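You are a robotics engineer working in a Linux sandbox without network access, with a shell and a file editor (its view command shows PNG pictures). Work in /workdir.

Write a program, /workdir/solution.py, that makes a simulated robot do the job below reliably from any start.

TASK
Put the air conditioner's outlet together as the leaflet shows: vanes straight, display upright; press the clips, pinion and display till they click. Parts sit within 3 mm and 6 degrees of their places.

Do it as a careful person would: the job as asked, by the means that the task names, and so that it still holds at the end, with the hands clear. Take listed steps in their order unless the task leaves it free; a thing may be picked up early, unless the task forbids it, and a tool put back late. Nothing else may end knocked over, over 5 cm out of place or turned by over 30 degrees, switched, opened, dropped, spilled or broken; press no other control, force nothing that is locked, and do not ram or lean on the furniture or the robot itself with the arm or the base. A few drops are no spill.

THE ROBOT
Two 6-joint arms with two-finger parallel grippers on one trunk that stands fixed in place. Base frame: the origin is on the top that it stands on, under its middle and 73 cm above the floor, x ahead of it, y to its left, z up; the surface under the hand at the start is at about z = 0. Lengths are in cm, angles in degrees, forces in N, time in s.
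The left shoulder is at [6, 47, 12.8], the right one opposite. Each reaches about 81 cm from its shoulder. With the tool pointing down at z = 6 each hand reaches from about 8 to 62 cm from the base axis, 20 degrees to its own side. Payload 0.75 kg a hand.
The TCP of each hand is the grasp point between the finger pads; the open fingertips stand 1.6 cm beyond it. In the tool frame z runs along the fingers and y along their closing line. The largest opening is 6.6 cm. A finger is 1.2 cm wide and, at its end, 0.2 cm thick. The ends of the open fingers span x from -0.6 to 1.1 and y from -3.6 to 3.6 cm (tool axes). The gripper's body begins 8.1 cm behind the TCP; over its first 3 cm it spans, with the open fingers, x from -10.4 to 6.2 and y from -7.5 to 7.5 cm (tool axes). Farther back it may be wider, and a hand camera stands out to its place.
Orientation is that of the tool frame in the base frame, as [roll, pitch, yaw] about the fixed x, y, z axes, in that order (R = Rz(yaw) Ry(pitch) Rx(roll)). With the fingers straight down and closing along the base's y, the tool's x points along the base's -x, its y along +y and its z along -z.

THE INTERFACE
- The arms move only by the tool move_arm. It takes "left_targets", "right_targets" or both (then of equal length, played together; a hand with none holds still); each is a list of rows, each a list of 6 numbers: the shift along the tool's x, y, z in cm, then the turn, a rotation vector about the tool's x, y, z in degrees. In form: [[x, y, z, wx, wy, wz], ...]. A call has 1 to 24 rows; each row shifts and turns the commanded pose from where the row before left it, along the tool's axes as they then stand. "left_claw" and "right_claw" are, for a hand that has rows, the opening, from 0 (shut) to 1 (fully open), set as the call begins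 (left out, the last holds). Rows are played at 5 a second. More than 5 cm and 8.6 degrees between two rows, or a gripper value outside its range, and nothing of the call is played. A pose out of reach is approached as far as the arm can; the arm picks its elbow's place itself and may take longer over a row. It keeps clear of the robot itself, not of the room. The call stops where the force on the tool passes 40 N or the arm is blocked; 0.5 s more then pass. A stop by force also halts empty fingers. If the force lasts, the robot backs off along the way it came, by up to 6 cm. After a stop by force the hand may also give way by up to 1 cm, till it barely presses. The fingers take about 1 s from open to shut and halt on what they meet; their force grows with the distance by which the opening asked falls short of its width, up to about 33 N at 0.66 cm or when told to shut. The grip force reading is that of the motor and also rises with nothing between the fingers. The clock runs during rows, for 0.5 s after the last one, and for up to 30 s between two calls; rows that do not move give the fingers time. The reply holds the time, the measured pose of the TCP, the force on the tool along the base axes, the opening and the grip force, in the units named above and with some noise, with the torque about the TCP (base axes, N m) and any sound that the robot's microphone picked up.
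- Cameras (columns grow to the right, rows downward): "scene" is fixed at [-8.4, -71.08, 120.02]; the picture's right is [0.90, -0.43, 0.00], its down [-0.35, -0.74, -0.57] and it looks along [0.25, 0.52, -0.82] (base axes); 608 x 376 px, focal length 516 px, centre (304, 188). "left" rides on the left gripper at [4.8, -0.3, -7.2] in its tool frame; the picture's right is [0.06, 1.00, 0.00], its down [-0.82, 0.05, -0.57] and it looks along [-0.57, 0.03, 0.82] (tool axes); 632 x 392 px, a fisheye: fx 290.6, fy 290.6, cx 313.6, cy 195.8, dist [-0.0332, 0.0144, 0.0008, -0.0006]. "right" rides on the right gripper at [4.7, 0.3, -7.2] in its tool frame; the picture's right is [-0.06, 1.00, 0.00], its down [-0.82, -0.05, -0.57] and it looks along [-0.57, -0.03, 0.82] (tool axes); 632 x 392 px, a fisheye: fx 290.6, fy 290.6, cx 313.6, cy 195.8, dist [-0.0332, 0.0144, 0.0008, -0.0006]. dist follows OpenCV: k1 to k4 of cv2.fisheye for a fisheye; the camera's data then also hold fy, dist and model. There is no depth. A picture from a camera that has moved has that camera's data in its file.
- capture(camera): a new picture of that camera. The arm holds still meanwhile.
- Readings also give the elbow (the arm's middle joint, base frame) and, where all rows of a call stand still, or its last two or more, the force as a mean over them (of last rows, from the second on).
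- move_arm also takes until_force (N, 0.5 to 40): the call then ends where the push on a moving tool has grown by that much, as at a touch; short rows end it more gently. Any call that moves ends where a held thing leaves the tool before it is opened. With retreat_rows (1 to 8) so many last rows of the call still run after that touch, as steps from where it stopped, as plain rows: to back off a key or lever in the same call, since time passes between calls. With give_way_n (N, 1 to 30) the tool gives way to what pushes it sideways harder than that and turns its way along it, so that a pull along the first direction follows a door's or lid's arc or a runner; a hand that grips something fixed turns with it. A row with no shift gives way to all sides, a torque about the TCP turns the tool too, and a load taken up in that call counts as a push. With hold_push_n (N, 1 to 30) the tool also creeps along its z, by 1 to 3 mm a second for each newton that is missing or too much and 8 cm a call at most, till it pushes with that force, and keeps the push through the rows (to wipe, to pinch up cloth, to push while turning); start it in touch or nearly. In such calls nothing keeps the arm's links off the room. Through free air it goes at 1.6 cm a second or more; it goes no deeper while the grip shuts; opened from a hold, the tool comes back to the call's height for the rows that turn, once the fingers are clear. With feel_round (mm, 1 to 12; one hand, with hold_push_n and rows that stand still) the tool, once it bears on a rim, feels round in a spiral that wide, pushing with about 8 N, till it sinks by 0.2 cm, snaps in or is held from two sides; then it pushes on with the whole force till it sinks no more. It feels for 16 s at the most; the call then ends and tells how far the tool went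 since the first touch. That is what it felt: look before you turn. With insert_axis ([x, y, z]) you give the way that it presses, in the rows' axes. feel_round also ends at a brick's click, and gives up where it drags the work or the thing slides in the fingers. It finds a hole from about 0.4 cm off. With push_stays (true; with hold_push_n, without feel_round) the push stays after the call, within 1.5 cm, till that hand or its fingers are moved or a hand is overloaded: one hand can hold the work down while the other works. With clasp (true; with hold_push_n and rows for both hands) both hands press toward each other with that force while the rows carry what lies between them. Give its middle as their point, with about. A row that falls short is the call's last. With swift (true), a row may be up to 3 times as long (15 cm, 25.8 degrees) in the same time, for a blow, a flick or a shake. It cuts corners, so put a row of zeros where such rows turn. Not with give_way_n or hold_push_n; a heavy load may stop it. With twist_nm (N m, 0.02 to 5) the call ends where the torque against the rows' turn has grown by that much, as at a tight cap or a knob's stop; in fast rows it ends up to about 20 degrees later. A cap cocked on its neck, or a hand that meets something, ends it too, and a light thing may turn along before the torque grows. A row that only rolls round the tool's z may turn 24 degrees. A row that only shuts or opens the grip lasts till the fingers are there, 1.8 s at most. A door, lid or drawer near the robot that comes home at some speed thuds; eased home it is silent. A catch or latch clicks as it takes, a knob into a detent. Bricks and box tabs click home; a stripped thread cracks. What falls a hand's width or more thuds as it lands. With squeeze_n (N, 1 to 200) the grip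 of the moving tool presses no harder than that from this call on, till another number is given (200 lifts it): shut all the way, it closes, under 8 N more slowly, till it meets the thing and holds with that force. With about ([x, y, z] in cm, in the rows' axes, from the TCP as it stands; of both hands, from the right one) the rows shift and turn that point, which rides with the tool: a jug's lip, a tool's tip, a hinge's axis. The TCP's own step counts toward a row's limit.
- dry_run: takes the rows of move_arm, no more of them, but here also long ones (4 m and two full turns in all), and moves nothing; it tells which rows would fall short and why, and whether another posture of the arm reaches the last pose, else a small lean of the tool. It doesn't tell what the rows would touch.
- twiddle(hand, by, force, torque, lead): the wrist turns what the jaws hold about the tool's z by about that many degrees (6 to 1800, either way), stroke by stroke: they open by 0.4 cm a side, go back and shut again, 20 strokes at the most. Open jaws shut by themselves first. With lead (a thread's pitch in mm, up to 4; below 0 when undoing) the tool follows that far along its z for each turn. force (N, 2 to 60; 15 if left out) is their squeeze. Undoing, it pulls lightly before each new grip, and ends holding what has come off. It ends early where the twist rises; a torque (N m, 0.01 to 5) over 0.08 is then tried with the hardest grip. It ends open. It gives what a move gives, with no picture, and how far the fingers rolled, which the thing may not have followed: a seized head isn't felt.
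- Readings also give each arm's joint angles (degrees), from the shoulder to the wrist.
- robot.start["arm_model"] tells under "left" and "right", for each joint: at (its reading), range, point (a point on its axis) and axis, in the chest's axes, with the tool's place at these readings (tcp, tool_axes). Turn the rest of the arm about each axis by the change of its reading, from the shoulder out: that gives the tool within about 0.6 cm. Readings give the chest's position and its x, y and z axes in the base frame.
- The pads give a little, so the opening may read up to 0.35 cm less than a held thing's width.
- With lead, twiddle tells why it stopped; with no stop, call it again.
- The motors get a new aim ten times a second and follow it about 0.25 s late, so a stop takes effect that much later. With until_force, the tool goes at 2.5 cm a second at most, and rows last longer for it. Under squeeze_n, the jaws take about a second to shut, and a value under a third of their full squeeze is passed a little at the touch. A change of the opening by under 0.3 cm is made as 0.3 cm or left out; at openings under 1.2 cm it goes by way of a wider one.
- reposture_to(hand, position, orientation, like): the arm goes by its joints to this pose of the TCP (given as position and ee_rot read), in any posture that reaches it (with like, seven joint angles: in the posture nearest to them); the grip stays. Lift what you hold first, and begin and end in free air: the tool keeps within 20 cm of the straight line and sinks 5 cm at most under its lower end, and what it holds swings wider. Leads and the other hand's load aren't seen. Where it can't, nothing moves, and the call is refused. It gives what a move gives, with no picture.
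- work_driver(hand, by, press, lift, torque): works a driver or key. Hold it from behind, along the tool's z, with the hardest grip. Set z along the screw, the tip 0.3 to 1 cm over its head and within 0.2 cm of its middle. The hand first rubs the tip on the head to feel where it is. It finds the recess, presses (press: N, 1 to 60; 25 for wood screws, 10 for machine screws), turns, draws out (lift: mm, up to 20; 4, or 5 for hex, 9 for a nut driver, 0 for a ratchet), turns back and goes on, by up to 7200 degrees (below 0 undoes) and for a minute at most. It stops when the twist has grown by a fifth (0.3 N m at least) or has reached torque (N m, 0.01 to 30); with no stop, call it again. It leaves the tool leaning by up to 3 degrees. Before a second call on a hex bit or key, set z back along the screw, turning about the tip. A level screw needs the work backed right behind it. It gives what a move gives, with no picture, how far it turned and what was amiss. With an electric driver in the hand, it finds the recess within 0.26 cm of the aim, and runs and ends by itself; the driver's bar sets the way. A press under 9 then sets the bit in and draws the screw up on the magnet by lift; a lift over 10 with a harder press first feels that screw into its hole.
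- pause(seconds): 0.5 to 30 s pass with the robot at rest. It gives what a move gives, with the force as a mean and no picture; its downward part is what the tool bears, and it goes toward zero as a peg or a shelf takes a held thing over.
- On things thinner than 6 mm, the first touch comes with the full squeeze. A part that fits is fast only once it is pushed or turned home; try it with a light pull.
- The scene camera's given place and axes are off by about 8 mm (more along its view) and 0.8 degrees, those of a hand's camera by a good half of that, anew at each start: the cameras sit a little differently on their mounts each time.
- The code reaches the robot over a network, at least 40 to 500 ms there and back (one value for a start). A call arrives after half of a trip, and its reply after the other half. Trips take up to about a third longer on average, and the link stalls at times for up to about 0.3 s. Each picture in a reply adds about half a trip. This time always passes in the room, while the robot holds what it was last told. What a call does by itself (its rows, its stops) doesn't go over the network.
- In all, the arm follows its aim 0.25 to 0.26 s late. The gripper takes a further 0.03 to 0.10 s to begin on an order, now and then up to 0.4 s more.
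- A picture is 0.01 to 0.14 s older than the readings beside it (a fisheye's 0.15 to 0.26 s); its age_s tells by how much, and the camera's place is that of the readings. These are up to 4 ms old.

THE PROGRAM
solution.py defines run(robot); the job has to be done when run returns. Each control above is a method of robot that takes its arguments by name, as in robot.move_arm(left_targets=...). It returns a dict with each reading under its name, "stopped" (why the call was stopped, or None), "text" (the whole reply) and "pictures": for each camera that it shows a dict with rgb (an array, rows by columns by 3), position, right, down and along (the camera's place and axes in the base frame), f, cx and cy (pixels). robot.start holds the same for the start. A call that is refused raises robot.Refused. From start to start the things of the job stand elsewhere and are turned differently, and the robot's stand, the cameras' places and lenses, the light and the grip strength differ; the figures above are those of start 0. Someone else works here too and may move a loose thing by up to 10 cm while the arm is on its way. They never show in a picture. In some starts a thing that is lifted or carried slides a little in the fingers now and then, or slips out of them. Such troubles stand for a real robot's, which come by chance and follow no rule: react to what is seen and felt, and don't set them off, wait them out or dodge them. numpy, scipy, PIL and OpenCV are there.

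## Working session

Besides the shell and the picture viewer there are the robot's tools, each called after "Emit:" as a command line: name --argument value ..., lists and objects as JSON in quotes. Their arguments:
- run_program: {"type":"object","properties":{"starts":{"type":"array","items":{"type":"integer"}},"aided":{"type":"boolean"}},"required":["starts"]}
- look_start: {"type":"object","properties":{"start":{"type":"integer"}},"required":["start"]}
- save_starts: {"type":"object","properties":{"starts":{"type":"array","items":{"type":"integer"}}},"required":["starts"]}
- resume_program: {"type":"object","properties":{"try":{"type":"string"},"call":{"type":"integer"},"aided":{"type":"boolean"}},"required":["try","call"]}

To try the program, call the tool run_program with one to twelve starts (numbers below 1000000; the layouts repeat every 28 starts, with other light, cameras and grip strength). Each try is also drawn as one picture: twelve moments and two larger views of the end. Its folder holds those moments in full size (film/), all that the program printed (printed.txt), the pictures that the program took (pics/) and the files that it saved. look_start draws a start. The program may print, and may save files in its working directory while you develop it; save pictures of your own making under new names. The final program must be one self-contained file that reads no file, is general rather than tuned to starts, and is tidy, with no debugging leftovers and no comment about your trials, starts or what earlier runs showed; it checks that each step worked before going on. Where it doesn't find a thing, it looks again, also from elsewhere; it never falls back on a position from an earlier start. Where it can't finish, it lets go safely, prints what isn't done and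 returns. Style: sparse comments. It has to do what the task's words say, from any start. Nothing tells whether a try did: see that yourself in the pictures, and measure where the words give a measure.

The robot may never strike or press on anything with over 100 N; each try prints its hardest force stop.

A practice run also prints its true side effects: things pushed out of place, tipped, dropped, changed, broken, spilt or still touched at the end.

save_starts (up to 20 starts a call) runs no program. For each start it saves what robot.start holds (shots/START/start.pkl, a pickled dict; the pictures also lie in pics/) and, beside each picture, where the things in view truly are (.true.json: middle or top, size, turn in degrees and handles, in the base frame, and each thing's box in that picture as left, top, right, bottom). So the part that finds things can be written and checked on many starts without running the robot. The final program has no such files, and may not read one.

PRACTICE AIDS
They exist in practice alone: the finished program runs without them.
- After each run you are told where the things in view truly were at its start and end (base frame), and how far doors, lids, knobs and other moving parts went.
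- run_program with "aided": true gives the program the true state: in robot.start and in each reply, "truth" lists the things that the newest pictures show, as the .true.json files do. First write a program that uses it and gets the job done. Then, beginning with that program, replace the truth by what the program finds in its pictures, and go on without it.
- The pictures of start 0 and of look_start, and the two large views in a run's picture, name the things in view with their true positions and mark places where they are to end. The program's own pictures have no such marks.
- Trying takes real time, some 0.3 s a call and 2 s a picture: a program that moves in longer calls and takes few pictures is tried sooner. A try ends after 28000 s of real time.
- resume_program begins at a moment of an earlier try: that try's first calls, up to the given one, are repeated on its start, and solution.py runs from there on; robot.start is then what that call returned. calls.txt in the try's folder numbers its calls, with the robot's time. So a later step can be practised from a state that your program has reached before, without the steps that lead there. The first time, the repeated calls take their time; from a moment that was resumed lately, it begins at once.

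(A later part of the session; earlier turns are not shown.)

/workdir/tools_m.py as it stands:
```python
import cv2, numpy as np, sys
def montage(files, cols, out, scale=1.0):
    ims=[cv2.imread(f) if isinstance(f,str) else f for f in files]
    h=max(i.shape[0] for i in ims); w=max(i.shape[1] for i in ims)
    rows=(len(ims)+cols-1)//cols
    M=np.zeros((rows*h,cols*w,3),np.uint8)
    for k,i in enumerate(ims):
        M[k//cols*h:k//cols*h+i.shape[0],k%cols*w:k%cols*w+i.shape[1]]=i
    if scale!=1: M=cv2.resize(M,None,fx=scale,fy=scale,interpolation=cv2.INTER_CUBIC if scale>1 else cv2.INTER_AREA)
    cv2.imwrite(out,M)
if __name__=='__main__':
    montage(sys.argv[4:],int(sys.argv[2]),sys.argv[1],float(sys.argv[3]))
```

```bash
cd /workdir && cat src/g_scout.py tmp/t4.py dev.py
```

```text
# ---------------------------------------------------------------- knowing where things are

class Scout(Bench):
    def finder(self, arm, view, but=None):
        return Finder(view, np.median(arm.tints, 0), self.housing, self.things(but)[1:])

    def nearer(self, point):
        return min(self.arms, key=lambda arm: norm(point[:2] - arm.shoulder[:2]))

    def tour(self, origin, swerve=0):
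        """Looks over the table, outward from `origin`; yields each arm and view."""
        x, y = GRID[..., 0], GRID[..., 1]
        unseen = (x > -2) & (y < 44)
        while True:
            clear = np.min([b.distance(GRID.reshape(-1, 3) + .1 * Z) for b in (*self.fixtures[:3], self.leaflet)], 0)
            unseen &= clear.reshape(x.shape) > .5
            gain = cv2.blur(unseen.astype(np.float32), (45, 45)) * unseen
            if gain.max() < .06:
                return
            point = GRID.reshape(-1, 3)[(gain / (25 + norm(GRID - origin, axis=-1)) ** 2).argmax()]
            unseen &= norm(GRID - point, axis=-1) > 5
            arm = self.nearer(point)
            try:
                self.overlook(arm, point, 28, arm.bearing(point) + swerve, 5)
            except Trouble:
                continue
            view = self.look(arm)
            rays = GRID.reshape(-1, 3) - view.eye
            plain = (cast(view.eye, unit(rays), view.covers + self.fixtures[:3])[1] < 0) & (norm(rays, axis=1) < 38)
            plain = plain.reshape(x.shape) & view.inside(view.project(GRID), 6)
            unseen &= cv2.erode(plain.astype(np.uint8), np.ones((7, 7), np.uint8)) == 0
            yield arm, view

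    def survey(self):
        """Finds the leaflet, the rests, the tray and every part."""
        views = list(self.tour(np.array([25, -70, 0])))
        flap, = (p for p in self.parts if p.kind is FLAPS)
        self.leaflet.pose = move(100, 0, 0)
        finders = [self.finder(*v) for v in views]
        self.assign(flap, [s for f in finders for s in f.search(FLAP, FLAPS.usual, FLAPS.prop, most=2)])
        paper = overhead([self.finder(*v) for v in views], (170, 162, 150), 0)
        paper = np.where(GRID[..., 0] > self.housing.middle[0] + 8, np.minimum(3 * paper + 1.5, 1), 0)
        if flap.pose is not None:
            paper[flap.distance(GRID.reshape(-1, 3) + flap.middle * Z).reshape(paper.shape) < 1] = -1
            self.fixtures.append(Body(FLAP_REST, move(*flap.pose[:2, 3], 0) @ turn(Z, heading(flap.pose[:3, 0]))))
        self.leaflet.pose = rectangle(paper, (12, 20.7), range(-20, 21)) @ move(-12.2, 0, 0)
        finders = [self.finder(*v) for v in views]
        rest = max((s for f in finders for s in f.search(BAR_REST, VANES.usual, most=2)), default=None)
        if rest and rest.merit > .5:
            self.fixtures.append(Body(BAR_REST, rest.pose))
        self.find_tray(rectangle(overhead(finders, WOOD, .8), (8.15, 8.58), range(-90, 90, 3)))
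        finders = [self.finder(*v) for v in views]
        for kind in (DISPLAYS, MOTORS, PINIONS, CLIPS, BARS):
            sightings = [s for f in finders for s in f.search(kind.shape, kind.usual, kind.prop)]
            for part in self.parts:
                if part.kind is kind:
                    self.assign(part, sightings)

    def find_tray(self, guess):
        arm = self.nearer(guess[:3, 3])
        for swerve in (0, 50, -50):
            self.overlook(arm, guess[:3, 3], 30, arm.bearing(guess[:3, 3]) + swerve)
            finder = self.finder(arm, self.look(arm))
            middle = rectangle(overhead([finder], WOOD, .8), (8.15, 8.58), range(-90, 90, 3))
            best = max(finder.check(FULL_TRAY, T @ turn(Z, a) @ move(-TRAY.centre[0], 0, 0), shift=.5)
                       for a in (0, 90, 180, 270) for T in (guess, middle))
            if best.merit > .45:
                self.tray = Body(TRAY, best.pose)
                self.fixtures.append(self.tray)
                for part, peg in zip((p for p in self.parts if p.kind is VANES), TRAY_PEGS):
                    part.pose = best.pose @ peg
                return
            guess = middle
        raise Trouble('the tray of vanes was not found')

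    def assign(self, part, sightings):
        """Takes the best of the sightings for the part. Doubtful ones are looked at from close by."""
        tried = []
        for sighting in sorted(sightings, reverse=True):
            others = [p.middle for p in self.parts if p.kind is part.kind and p.pose is not None]
            if sighting.merit < .3 or len(tried) > 3:
                break
            if any(norm((sighting.middle - p)[:2]) < .4 * part.shape.radius + .6 for p in others + tried):
                continue
            part.pose = sighting.pose
            if sighting.merit > (.9 if part.kind.prop or part.fallen else .68) or self.inspect(part):
                return True
            tried.append(sighting.middle)
            part.pose = None
        return False

    def inspect(self, part, swerve=0):
        """Looks at a part from close by; says whether it is there."""
        arm = self.nearer(part.middle)
        try:
            self.overlook(arm, part.middle, 16 + .6 * part.shape.radius, arm.bearing(part.middle) + swerve)
        except Trouble:
            return False
        return self.track(arm, self.look(arm), part, .5)

    def track(self, arm, view, part, shift=.3):
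        """Finds the part again in a view, at or near where it was."""
        finder = self.finder(arm, view, part)
        prop = max(part.kind.prop, 5 * part.fallen)
        best = finder.check(part.shape, part.pose, prop, shift)
        if best.merit < .68 and part.seat is None:
            stances = part.shape.stances if part.fallen else part.kind.usual
            best = max([best, *finder.search(part.shape, stances, prop, part.middle, 13 + part.shape.radius)])
        if best.merit > .5:
            part.pose = best.pose
        return best.merit > .5

    def seek(self, part, origin):
        """Searches the table for a part that is not where it should be."""
        part.pose, part.seat, part.fallen = None, None, True
        for swerve in (0, 70):
            for arm, view in self.tour(origin, swerve):
                finder = self.finder(arm, view)
                sightings = finder.search(part.shape, part.kind.usual, part.kind.prop)
                if self.assign(part, sightings + finder.search(part.shape, part.shape.stances, 8)):
                    return
        raise Trouble('a %s was not found' % part.kind.name)
def run(robot):
    b=Handler(robot)
    for arm in b.arms: b.calibrate(arm)
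    b.settle_frame(); print('H',b.housing.pose[:3,3],heading(b.housing.pose[:3,0]))
    b.survey()
    for p in b.parts: print(p.kind.name,None if p.pose is None else (p.middle,round(heading(p.pose[:3,0])),round(angle(p.pose[:3,2],Z))))
    print('leaflet',b.leaflet.pose[:3,3],len(b.fixtures),'cpu',time.process_time())
    for i in range(3):
        part=b.parts[i]; target=b.housing.pose@move(PEG_X,PEG_Y[i],DECK)
        for _ in range(3):
            arm,grasp,end=b.direct(part,target,b.arms); print('plan',arm.side,lean_of(end@grasp.pose),grasp.cost)
            if b.pick(arm,part,grasp): break
        print('picked',arm.width,arm.reply['left_gripper_force']); b.feel_grip(arm,b.look(arm))
        b.travel(arm,move(3*Z)@end@inv(arm.grip))
        for k in range(4):
            b.feel_grip(arm,b.look(arm))
            goal=move(2.05*Z)@end@inv(arm.grip); miss=gap(arm.pose,goal,(arm.pose@arm.grip)[:3,3]); print('   miss',miss)
            if norm(miss[:2])<.04 and abs(miss[2])<.2: break
            n=DBG['calls']; ok=arm.align(goal,arm.grip[:3,3],.03); print('   align',ok,DBG['calls']-n,gap(arm.pose,goal,(arm.pose@arm.grip)[:3,3]))
        for z in (1.7,1.3,.9,.5,.1,-.1):
            r=arm.sink((end@inv(arm.grip))[2,3]+z); print('   sink',z,'%.2f'%r,gap(end,arm.pose@arm.grip),arm.force)
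            if r>.25: break
        b.feel_grip(arm,b.look(arm)); print(arm.reply['text'][-600:] if i==0 else '')
        b.let_go(arm); b.track(arm,b.look(arm),part); print('   ends',gap(end,part.pose))
    b.overlook(arm,apply(b.housing.pose,(0,8,0)),25)
import glob,pickle,sys,json,os,time
sys.path.insert(0,"/workdir")
for _f in sorted(glob.glob('/workdir/src/[a-y]_*.py')): exec(compile(open(_f).read(),_f,'exec'))
from tools_m import montage
np.set_printoptions(suppress=True,precision=2,linewidth=170)
def draw(view,bodies,others=(),box_=None,s=2,g=.7,label='',col=True):
    im=(255*(view.rgb[:,:,::-1]/255.)**g).astype(np.uint8)
    x0,y0,x1,y1=box_ or (0,0,im.shape[1],im.shape[0])
    im=cv2.copyMakeBorder(im,200,200,200,200,0)[y0+200:y1+200,x0+200:x1+200]
    im=cv2.resize(im,None,fx=s,fy=s,interpolation=cv2.INTER_CUBIC)
    if bodies:
        o=Outline(view,bodies,others,limit=9999)
        if len(o):
            off,q=o.candidates(2); ok=((q>.25)&(abs(off)<1.2)).any(1)
            for p,k in zip(o.pixels,ok):
                u=((p-(x0,y0)+.5)*s-.5).round().astype(int)
                if 0<=u[0]<im.shape[1]-1 and 0<=u[1]<im.shape[0]-1: im[u[1]:u[1]+1+(s>2.5),u[0]:u[0]+1+(s>2.5)]=(0,255,0) if k else (0,0,255)
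    cv2.putText(im,str(label),(4,16),0,.55,(0,255,255),2)
    return im
def around(view,P,r):
    u=view.project(P).round().astype(int); u=np.clip(u,0,view.size); return (u[0]-r,u[1]-r,u[0]+r,u[1]+r)
def reading(r,h):
    T=move(r[h+'_position']); T[:3,:3]=Rotation.from_euler('xyz',r[h+'_ee_rot'],degrees=True).as_matrix(); return T
def bundle(make,par,free,items,rounds=(4,3,2.5,2.5),sig=.15,verbose=True,spacing=.12):
    """items: dicts view, poses (list), others, cov (prior on each item's common motion), about. Refines par & poses."""
    par=dict(par); p0=np.array([par[k] for k in free]); n=len(free)
    for it in items: it.setdefault('v',np.zeros(6))
    for span in rounds:
        S=Shape(make(par),spacing); dP=[]
        for k in free:
            q=dict(par); q[k]+=1e-3; dP.append((Shape(make(q),spacing,S.counts).points-S.points)/1e-3)
        dP=np.array(dP); data=[]
        for it in items:
            bs=[Body(S,T) for T in it['poses']]; o=Outline(it['view'],bs,it.get('others',()))
            if len(o)<20: data.append(None); continue
            J=o.sensitivity(it['about']); Rs=np.array([T[:3,:3] for T in it['poses']])[o.owner]
            Jp=np.einsum('ni,nij,knj->nk',J[:,:3],Rs,dP[:,o.index]); data.append((o,o.candidates(span),J,Jp))
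        x=np.zeros(n+6*len(items)); cur=np.array([par[k] for k in free])
        for sg in np.linspace(span*.6,span*.3,5):
            H=np.zeros((len(x),len(x))); b=np.zeros(len(x)); H[:n,:n]=np.eye(n)/sig**2; b[:n]=-(cur+x[:n]-p0)/sig**2
            for i,(it,d) in enumerate(zip(items,data)):
                sl=np.r_[n+6*i:n+6*i+6]; pr=np.linalg.inv(it['cov']); H[np.ix_(sl,sl)]+=pr; b[sl]-=pr@(it['v']+x[sl])
                if d is None: continue
                o,f,J,Jp=d; idx=np.r_[:n,sl]; A=np.hstack([Jp,J]); m,w=o.match(f,A@x[idx],sg); w=w*.4
                H[np.ix_(idx,idx)]+=(A.T*w)@A; b[idx]+=A.T@(w*m)
            x+=np.linalg.solve(H,b)
        for k,d in zip(free,x): par[k]+=d
        for i,it in enumerate(items):
            v=x[n+6*i:n+6*i+6]; D=nudge(v,it['about']); it['poses']=[D@T for T in it['poses']]; it['v']=it['v']+v
    sd=np.sqrt(np.diag(np.linalg.inv(H)))[:n]
    S=Shape(make(par),spacing)
    if verbose:
        print(' '.join('%s=%.3f(%d)'%(k,par[k],1000*e) for k,e in zip(free,sd)))
        print('support',np.array([Outline(it['view'],[Body(S,T) for T in it['poses']],it.get('others',())).support() for it in items]))
    return par,S
def bundle2(make,par,free,groups,rounds=(4,3,2.5,2.5),sig=.15,spacing=.12):
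    """groups: dict(views=[(view,arg)], pose, cov, about); make(par,arg) -> solids."""
    par=dict(par); p0=np.array([par[k] for k in free]); n=len(free)
    for g in groups: g.setdefault('v',np.zeros(6))
    for span in rounds:
        cache={}; data=[]
        for i,g in enumerate(groups):
            for v,arg in g['views']:
                if arg not in cache:
                    S=Shape(make(par,arg),spacing); cache[arg]=S,np.array([(Shape(make({**par,k:par[k]+1e-3},arg),spacing,S.counts).points-S.points)/1e-3 for k in free])
                S,dP=cache[arg]; o=Outline(v,[Body(S,g['pose'])],g.get('others',()))
                if 'keep' in g:
                    k=g['keep'](S.points[o.index])
                    for a in ('points','normals','pixels','contrast','strength','owner','index','weight'): setattr(o,a,getattr(o,a)[k])
                if len(o)<20: continue
                J=o.sensitivity(g['about']); data.append((i,o,o.candidates(span),np.hstack([np.einsum('ni,ij,knj->nk',J[:,:3],g['pose'][:3,:3],dP[:,o.index]),J])))
        x=np.zeros(n+6*len(groups)); cur=np.array([par[k] for k in free])
        for sg in np.linspace(span*.6,span*.3,5):
            H=np.zeros((len(x),len(x))); b=np.zeros(len(x)); H[:n,:n]=np.eye(n)/sig**2; b[:n]=-(cur+x[:n]-p0)/sig**2
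            for i,g in enumerate(groups):
                sl=np.r_[n+6*i:n+6*i+6]; pr=np.linalg.inv(g['cov']); H[np.ix_(sl,sl)]+=pr; b[sl]-=pr@(g['v']+x[sl])
            for i,o,f,A in data:
                idx=np.r_[:n,n+6*i:n+6*i+6]; m,w=o.match(f,A@x[idx],sg); w=w*.4
                H[np.ix_(idx,idx)]+=(A.T*w)@A; b[idx]+=A.T@(w*m)
            x+=np.linalg.solve(H,b)
        for k,d in zip(free,x): par[k]+=d
        for i,g in enumerate(groups):
            v=x[n+6*i:n+6*i+6]; g['pose']=nudge(v,g['about'])@g['pose']; g['v']=g['v']+v
    sd=np.sqrt(np.diag(np.linalg.inv(H)))[:n]
    print(' '.join('%s=%.3f(%d)'%(k,par[k],1000*e) for k,e in zip(free,sd)))
    print('support',np.array([o.support() for i,o,f,A in data]))
    return par
def load_views(run):
    d=pickle.load(open(f'/workdir/runs/{run}/log.pkl','rb')); out=[]
    for l in d['views']:
        if run<'017': l['pose']=move(0,0,.3)@l['pose']; l['tool']=move(0,0,.3)@l['tool']
        v=View(dict(l['pic'],rgb=cv2.imdecode(l['pic']['rgb'],1)),l['pose']); v.covers=hand(l['tool'],l['width'])[:1]; v.side=l['side']; v.tool=l['tool']; v.tag=l['tag']; out.append(v)
    return d['H'],out
def truth(start):
    out={}
    for c in ('scene','left','right'):
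        for t in json.load(open(f'/workdir/shots/{start%28}/pics/000_{c}.true.json'))['things']: out[t['name'],tuple(t['centre'])]=t
    return list(out.values())
def tri(*obs):
    A=np.zeros((3,3)); b=np.zeros(3)
    for v,p in obs:
        d=v.rays(np.array(p,float)); M=np.eye(3)-np.outer(d,d); A+=M; b+=M@v.eye
    return np.linalg.solve(A,b)
def scene(start):
    return View(pickle.load(open(f'/workdir/shots/{start}/start.pkl','rb'))['pictures']['scene'])
def plot(series,w=460,h=300,title=''):
    im=np.full((h,w,3),255,np.uint8); al=np.concatenate([np.ravel(s) for s in series]); lo,hi=al.min(),al.max()+1e-9
    step=10**np.floor(np.log10(hi-lo)-.3)
    for t in np.arange(np.ceil(lo/step),hi/step)*step:
        y=int(h-10-(t-lo)/(hi-lo)*(h-30)); cv2.line(im,(0,y),(w,y),(225,225,225)); cv2.putText(im,'%g'%round(t,4),(0,y),0,.35,(90,90,90))
    for s,c in zip(series,[(0,0,0),(0,0,220),(220,0,0),(0,150,0),(200,0,200),(0,150,200)]):
        p=np.c_[np.linspace(35,w-5,len(s)),h-10-(np.array(s)-lo)/(hi-lo)*(h-30)].astype(int); cv2.polylines(im,[p],False,c,1,cv2.LINE_AA)
        for u in p: cv2.circle(im,tuple(u),2,c,-1)
    cv2.putText(im,title,(60,14),0,.5,(0,0,0)); return im
```

```bash
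cd /workdir && ls runs/017_start0 runs/017_start0/film | head -40; cat shots/0/pics/000_scene.true.json | head -c 5000; cat runs/017_start0/printed.txt | tail -80; head -5 runs/017_start0/calls.txt
```

```text
runs/017_start0:
calls.txt
film
film.png
log.pkl
pics
printed.txt
solution.py

runs/017_start0/film:
00_0s.png
01_24s.png
02_45s.png
03_71s.png
04_97s.png
05_127s.png
06_151s.png
07_191s.png
08_243s.png
09_313s.png
10_367s.png
11_448s.png
{"time_s": 0.0, "things": [{"name": "air vane", "centre": [22.9, 42.9, 3.5], "size": [1.3, 5.2, 5.5], "yaw": -76.0, "tilt": 0, "foot_top_z": [0.8, 6.3], "box": [232, 84, 247, 101]}, {"name": "air vane", "centre": [23.9, 38.8, 3.5], "size": [1.3, 5.2, 5.5], "yaw": -76.0, "tilt": 0, "foot_top_z": [0.8, 6.3], "box": [240, 92, 255, 108]}, {"name": "air vane", "centre": [24.9, 34.7, 3.5], "size": [1.3, 5.2, 5.5], "yaw": -76.0, "tilt": 0, "foot_top_z": [0.8, 6.3], "box": [248, 100, 263, 116]}, {"name": "air vane", "centre": [26.0, 30.6, 3.5], "size": [1.3, 5.2, 5.5], "yaw": -76.0, "tilt": 0, "foot_top_z": [0.8, 6.3], "box": [256, 108, 271, 124]}, {"name": "air vane", "centre": [31.4, 45.0, 3.5], "size": [1.3, 5.2, 5.5], "yaw": -76.0, "tilt": 0, "foot_top_z": [0.8, 6.3], "box": [255, 72, 269, 88]}, {"name": "air vane", "centre": [32.4, 40.9, 3.5], "size": [1.3, 5.2, 5.5], "yaw": -76.0, "tilt": 0, "foot_top_z": [0.8, 6.3], "box": [263, 79, 277, 95]}, {"name": "air vane", "centre": [33.5, 36.9, 3.5], "size": [1.3, 5.2, 5.5], "yaw": -76.0, "tilt": 0, "foot_top_z": [0.8, 6.3], "box": [271, 86, 285, 103]}, {"name": "air vane", "centre": [34.5, 32.8, 3.5], "size": [1.3, 5.2, 5.5], "yaw": -76.0, "tilt": 0, "foot_top_z": [0.8, 6.3], "box": [279, 94, 293, 110]}, {"name": "link bar", "centre": [14.5, -24.4, 1.2], "size": [12.4, 1.3, 2.4], "yaw":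 -15.0, "tilt": 0, "foot_top_z": [0.0, 2.4], "box": [283, 283, 321, 295]}, {"name": "link bar", "centre": [38.8, -30.8, 1.2], "size": [12.4, 1.3, 2.4], "yaw": -8.0, "tilt": 0, "foot_top_z": [0.0, 2.4], "box": [382, 262, 430, 281]}, {"name": "louvre flap", "centre": [41.8, 5.3, 1.6], "size": [32.0, 4.5, 1.0], "yaw": -98.0, "tilt": 0, "foot_top_z": [1.1, 2.1], "box": [326, 120, 376, 206]}, {"name": "swing motor", "centre": [8.5, -12.9, 1.5], "size": [2.8, 3.6, 2.9], "yaw": 8.0, "tilt": 0, "foot_top_z": [0.0, 2.9], "box": [261, 251, 274, 267]}, {"name": "bearing clip", "centre": [38.3, -26.1, 0.6], "size": [1.2, 2.7, 1.5], "yaw": -58.0, "tilt": 90, "foot_top_z": [0.0, 1.2], "box": [390, 250, 400, 262]}, {"name": "bearing clip", "centre": [13.1, 4.2, 0.6], "size": [1.2, 2.7, 1.5], "yaw": 68.0, "tilt": 90, "foot_top_z": [0.0, 1.2], "box": [253, 198, 264, 205]}, {"name": "drive pinion", "centre": [55.0, -31.3, 0.9], "size": [2.2, 2.2, 1.7], "yaw": -172.0, "tilt": 0, "foot_top_z": [0.0, 1.7], "box": [457, 242, 466, 251]}, {"name": "display module", "centre": [32.3, -41.0, 1.1], "size": [3.2, 5.6, 2.2], "yaw": 98.0, "tilt": 0, "foot_top_z": [0.0, 2.2], "box": [392, 303, 420, 329]}]}right_moment: [0.05, -0.04, -0.03]
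right_gripper_width: 6.61
right_gripper_force: 0.1
right_joint angles: [-0.8, -22.1, 0.0, 121.6, 1.8, 78.3, 0.8]
right_elbow: [0.2, -46.88, 42.8]
left joints allow a turn about the tool's z of: [230.0, -120.0]
chest position: [0.0, -0.01, 12.81]
chest axes: [[1.0, 0.0, 0.0001], [0.0, 1.0, 0.0001], [-0.0001, -0.0001, 1.0]]
[59 l H 0.75 d[0.17 0.17 0.36] r0.20]
     check VANE 0.47 sup 0.75 shown 0.81 [ 0.04 -0.07  0.   -0.19 -0.17 -2.61]
     check VANE 0.47 sup 0.75 shown 0.79 [-0.04 -0.06  0.03  0.05  0.19 -3.98]
     check VANE 0.26 sup 0.41 shown 0.56 [-0.42 -0.14 -0.02 -0.01 -0.11 -4.03]
   ends [-0.07 -0.01  0.08  0.39  0.56  0.43]
plan left (np.float64(-0.0), np.float64(0.0)) 0
[60 l H 0.92 d[0.05 0.26 0.19] r0.11]
     check VANE 0.65 sup 0.78 shown 1.00 [-0.26  0.46  0.02 -0.24  0.32 -1.97]
picked 0.14 33.0
[61 l H 0.90 d[-0.09  0.16  0.26] r0.17]
     grip 0.66 [-0.03 -0.01 -0.03 -0.13  0.75 -1.02] w 0.14
[62 l H 0.79 d[0.3  0.18 0.17] r0.10]
     grip 0.63 [-0.    0.    0.01 -0.01 -0.1   0.09] w 0.14
   miss [-0.1   0.02 -1.26  0.38  0.25 -0.05]
   align True 4 [ 0.03  0.01 -0.08  0.12 -0.06 -0.18]
[63 l H 0.78 d[-0.01  0.11 -0.12] r0.09]
     grip 0.67 [ 0.01  0.   -0.01 -0.   -0.15  0.  ] w 0.14
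   miss [ 0.03 -0.   -0.08  0.11  0.1  -0.2 ]
   sink 1.7 0.05 [ 0.01 -0.09  1.74 -0.14 -0.1   0.19] [ 1.3 -2.2  5.3]
   sink 1.3 -0.01 [-0.04  0.    1.29 -0.07 -0.07  0.15] [ 2.5 -2.6  4.9]
   sink 0.9 -0.07 [ 0.01 -0.08  0.83 -0.07 -0.06  0.17] [ 1.2 -1.7  5.9]
   sink 0.5 -0.04 [-0.02 -0.07  0.46  0.   -0.01  0.18] [ 1.5 -1.3  4.3]
   sink 0.1 -0.07 [-0.   -0.06  0.03  0.   -0.01  0.2 ] [ 0.9 -1.3  6. ]
   sink -0.1 0.12 [ 0.   -0.09  0.02 -0.07 -0.03  0.2 ] [ 0.2 -0.8 11.7]
[64 l H 0.78 d[ 0.1  -0.05  0.28] r0.09]
     grip 0.65 [ 0.01 -0.   -0.02 -0.48 -0.06 -0.11] w 0.14

[65 l H 0.78 d[0.12 0.08 0.41] r0.17]
     check VANE 0.46 sup 0.77 shown 0.94 [ 0.01  0.03  0.   -0.47  0.18 -0.5 ]
     check VANE 0.15 sup 0.21 shown 0.84 [-0.04 -0.02  0.   -0.05  0.11 -0.89]
     check VANE 0.10 sup 0.17 shown 0.79 [ 0.03  0.05 -0.   -0.06  0.11  0.25]
   ends [ 0.01 -0.06  0.07  0.43 -0.15  0.34]
plan left (np.float64(-0.0), np.float64(0.0)) 0
[66 l H 0.90 d[0.19 0.09 0.4 ] r0.10]
     check VANE 0.66 sup 0.80 shown 1.00 [-0.43  0.85  0.02 -0.18  0.3  -3.45]
[67 l H 0.91 d[-0.05  0.09  0.15] r0.11]
     check VANE 0.69 sup 0.83 shown 1.00 [-0.01 -0.    0.01 -0.15  0.08 -0.15]
picked 0.14 33.0
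[68 l H 0.89 d[0.07 0.22 0.31] r0.08]
     grip 0.66 [ 0.02 -0.01 -0.   -0.35 -0.15 -1.35] w 0.14
[69 l H 0.78 d[0.19 0.23 0.27] r0.10]
     grip 0.66 [-0.    0.    0.04 -0.22  0.03 -0.31] w 0.14
   miss [ 0.08  0.02 -1.23  0.07  0.31 -0.32]
   align True 3 [ 0.04  0.01  0.04  0.08 -0.08  0.25]
[70 l H 0.80 d[0.01 0.14 0.26] r0.05]
     grip 0.66 [-0.01 -0.   -0.05  0.02  0.33  0.33] w 0.14
   miss [ 0.05  0.   -0.04  0.09 -0.44  0.56]
   align False 5 [ 0.02 -0.12  0.02 -0.   -0.52  0.41]
[71 l H 0.79 d[-0.02  0.26  0.14] r0.04]
     grip 0.67 [-0.01 -0.   -0.01 -0.07  0.35  0.08] w 0.14
   miss [ 0.03 -0.15 -0.   -0.09 -0.86  0.47]
   align False 5 [ 0.12 -0.13  0.15 -0.16 -0.92  0.68]
[72 l H 0.79 d[0.19 0.1  0.39] r0.04]
     grip 0.69 [ 0.01  0.   -0.02  0.11 -0.07  0.05] w 0.14
   miss [ 0.1  -0.14  0.09 -0.05 -0.84  0.66]
   align False 5 [ 0.12 -0.02  0.06 -0.12 -0.16  0.22]
   sink 1.7 -0.04 [-0.09  0.    1.66  0.11  0.15 -0.2 ] [ 2.7 -3.3  4.8]
   sink 1.3 -0.07 [-0.04 -0.06  1.23  0.02  0.11 -0.08] [ 1.5 -1.6  4.2]
   sink 0.9 0.02 [-0.03 -0.1   0.92 -0.01  0.05 -0.05] [ 1.  -0.8  4.8]
   sink 0.5 0.06 [-0.05 -0.05  0.56  0.08  0.09 -0.04] [ 2.2 -1.6  5.6]
   sink 0.1 -0.08 [-0.02 -0.1   0.02  0.08  0.08  0.02] [ 2.4 -3.1  4.5]
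   sink -0.1 0.10 [-0.02 -0.11  0.    0.03  0.05  0.02] [ 2.6 -3.   9.5]
[73 l H 0.75 d[-0.03  0.35  0.34] r0.09]
     grip 0.68 [ 0.02 -0.   -0.02 -0.52 -0.13 -0.01] w 0.14

[74 l H 0.79 d[-0.02  0.    0.31] r0.07]
     check VANE 0.43 sup 0.72 shown 0.91 [ 0.02 -0.01  0.   -0.6   0.16 -1.97]
     check VANE 0.15 sup 0.21 shown 0.75 [ 0.03  0.04  0.01 -0.06 -0.04 -0.09]
     check VANE 0.17 sup 0.21 shown 0.77 [-0.03  0.03 -0.   -0.09 -0.08  1.31]
     check VANE 0.15 sup 0.19 shown 0.79 [ 0.15 -0.27 -0.01 -0.12 -0.2   0.3 ]
   ends [-0.03 -0.05  0.06  0.57 -0.09  0.07]
cpu 55 calls 151 pics 75
1 1.2 s move_arm
2 1.3 s capture
3 3.5 s move_arm
4 3.7 s capture
5 5.5 s move_arm
```

View /workdir/start0/pics/000_scene.png

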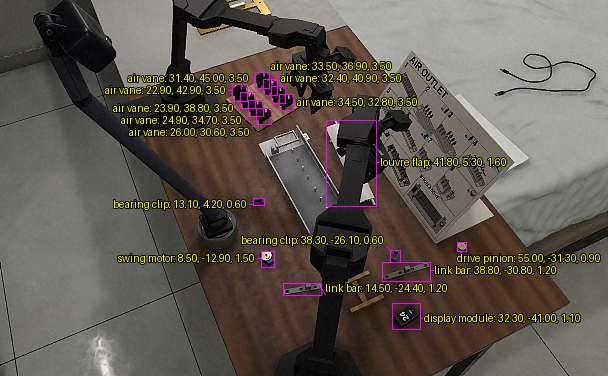

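```bash
cd /workdir && ls runs/*/ | head -80; ls runs/005_start0/pics runs/006_start0/pics | head -80; cat tools_m.py
```

```text
runs/002_start1/:
pics

runs/004_start0/:
calls.txt
film
film.png
pics
printed.txt
solution.py

runs/005_start0/:
calls.txt
film
film.png
pics
printed.txt
solution.py

runs/006_start0/:
calls.txt
film
film.png
log.pkl
pics
printed.txt
solution.py

runs/007_start0/:
calls.txt
film
film.png
log.pkl
pics
printed.txt
solution.py

runs/007_start3/:
calls.txt
film
film.png
log.pkl
pics
printed.txt
solution.py

runs/008_start0/:
calls.txt
film
film.png
log.pkl
pics
printed.txt
solution.py

runs/009_start0/:
calls.txt
film
film.png
pics
printed.txt
solution.py

runs/010_start0/:
calls.txt
film
film.png
log.pkl
pics
printed.txt
solution.py

runs/010_start3/:
calls.txt
film
film.png
log.pkl
pics
printed.txt
solution.py
runs/005_start0/pics:
000_left.json
000_left.png
000_right.json
000_right.png
000_scene.json
000_scene.png
003_right.json
003_right.png
006_right.json
006_right.png
008_right.json
008_right.png
010_right.json
010_right.png
013_right.json
013_right.png
015_right.json
015_right.png
017_right.json
017_right.png
020_right.json
020_right.png
022_right.json
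022_right.png
026_left.json
026_left.png
028_left.json
028_left.png
030_left.json
030_left.png
033_left.json
033_left.png
035_left.json
035_left.png
037_left.json
037_left.png

runs/006_start0/pics:
000_left.json
000_left.png
000_right.json
000_right.png
000_scene.json
000_scene.png
006_right.json
006_right.png
010_right.json
010_right.png
015_right.json
015_right.png
020_right.json
020_right.png
025_right.json
025_right.png
029_right.json
029_right.png
034_right.json
034_right.png
039_right.json
039_right.png
044_right.json
044_right.png
049_right.json
049_right.png
054_right.json
054_right.png
059_right.json
059_right.png
064_right.json
064_right.png
069_right.json
069_right.png
074_right.json
074_right.png
079_right.json
079_right.png
084_right.json
084_right.png
089_right.json
import cv2, numpy as np, sys
def montage(files, cols, out, scale=1.0):
    ims=[cv2.imread(f) if isinstance(f,str) else f for f in files]
    h=max(i.shape[0] for i in ims); w=max(i.shape[1] for i in ims)
    rows=(len(ims)+cols-1)//cols
    M=np.zeros((rows*h,cols*w,3),np.uint8)
    for k,i in enumerate(ims):
        M[k//cols*h:k//cols*h+i.shape[0],k%cols*w:k%cols*w+i.shape[1]]=i
    if scale!=1: M=cv2.resize(M,None,fx=scale,fy=scale,interpolation=cv2.INTER_CUBIC if scale>1 else cv2.INTER_AREA)
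    cv2.imwrite(out,M)
if __name__=='__main__':
    montage(sys.argv[4:],int(sys.argv[2]),sys.argv[1],float(sys.argv[3]))
```

```bash
cd /workdir && python3 tools_m.py tmp/m.png 3 0.8 runs/005_start0/pics/0{03,06,08,10,13,15,17,20,22}_right.png
```

```text
(no output)
```

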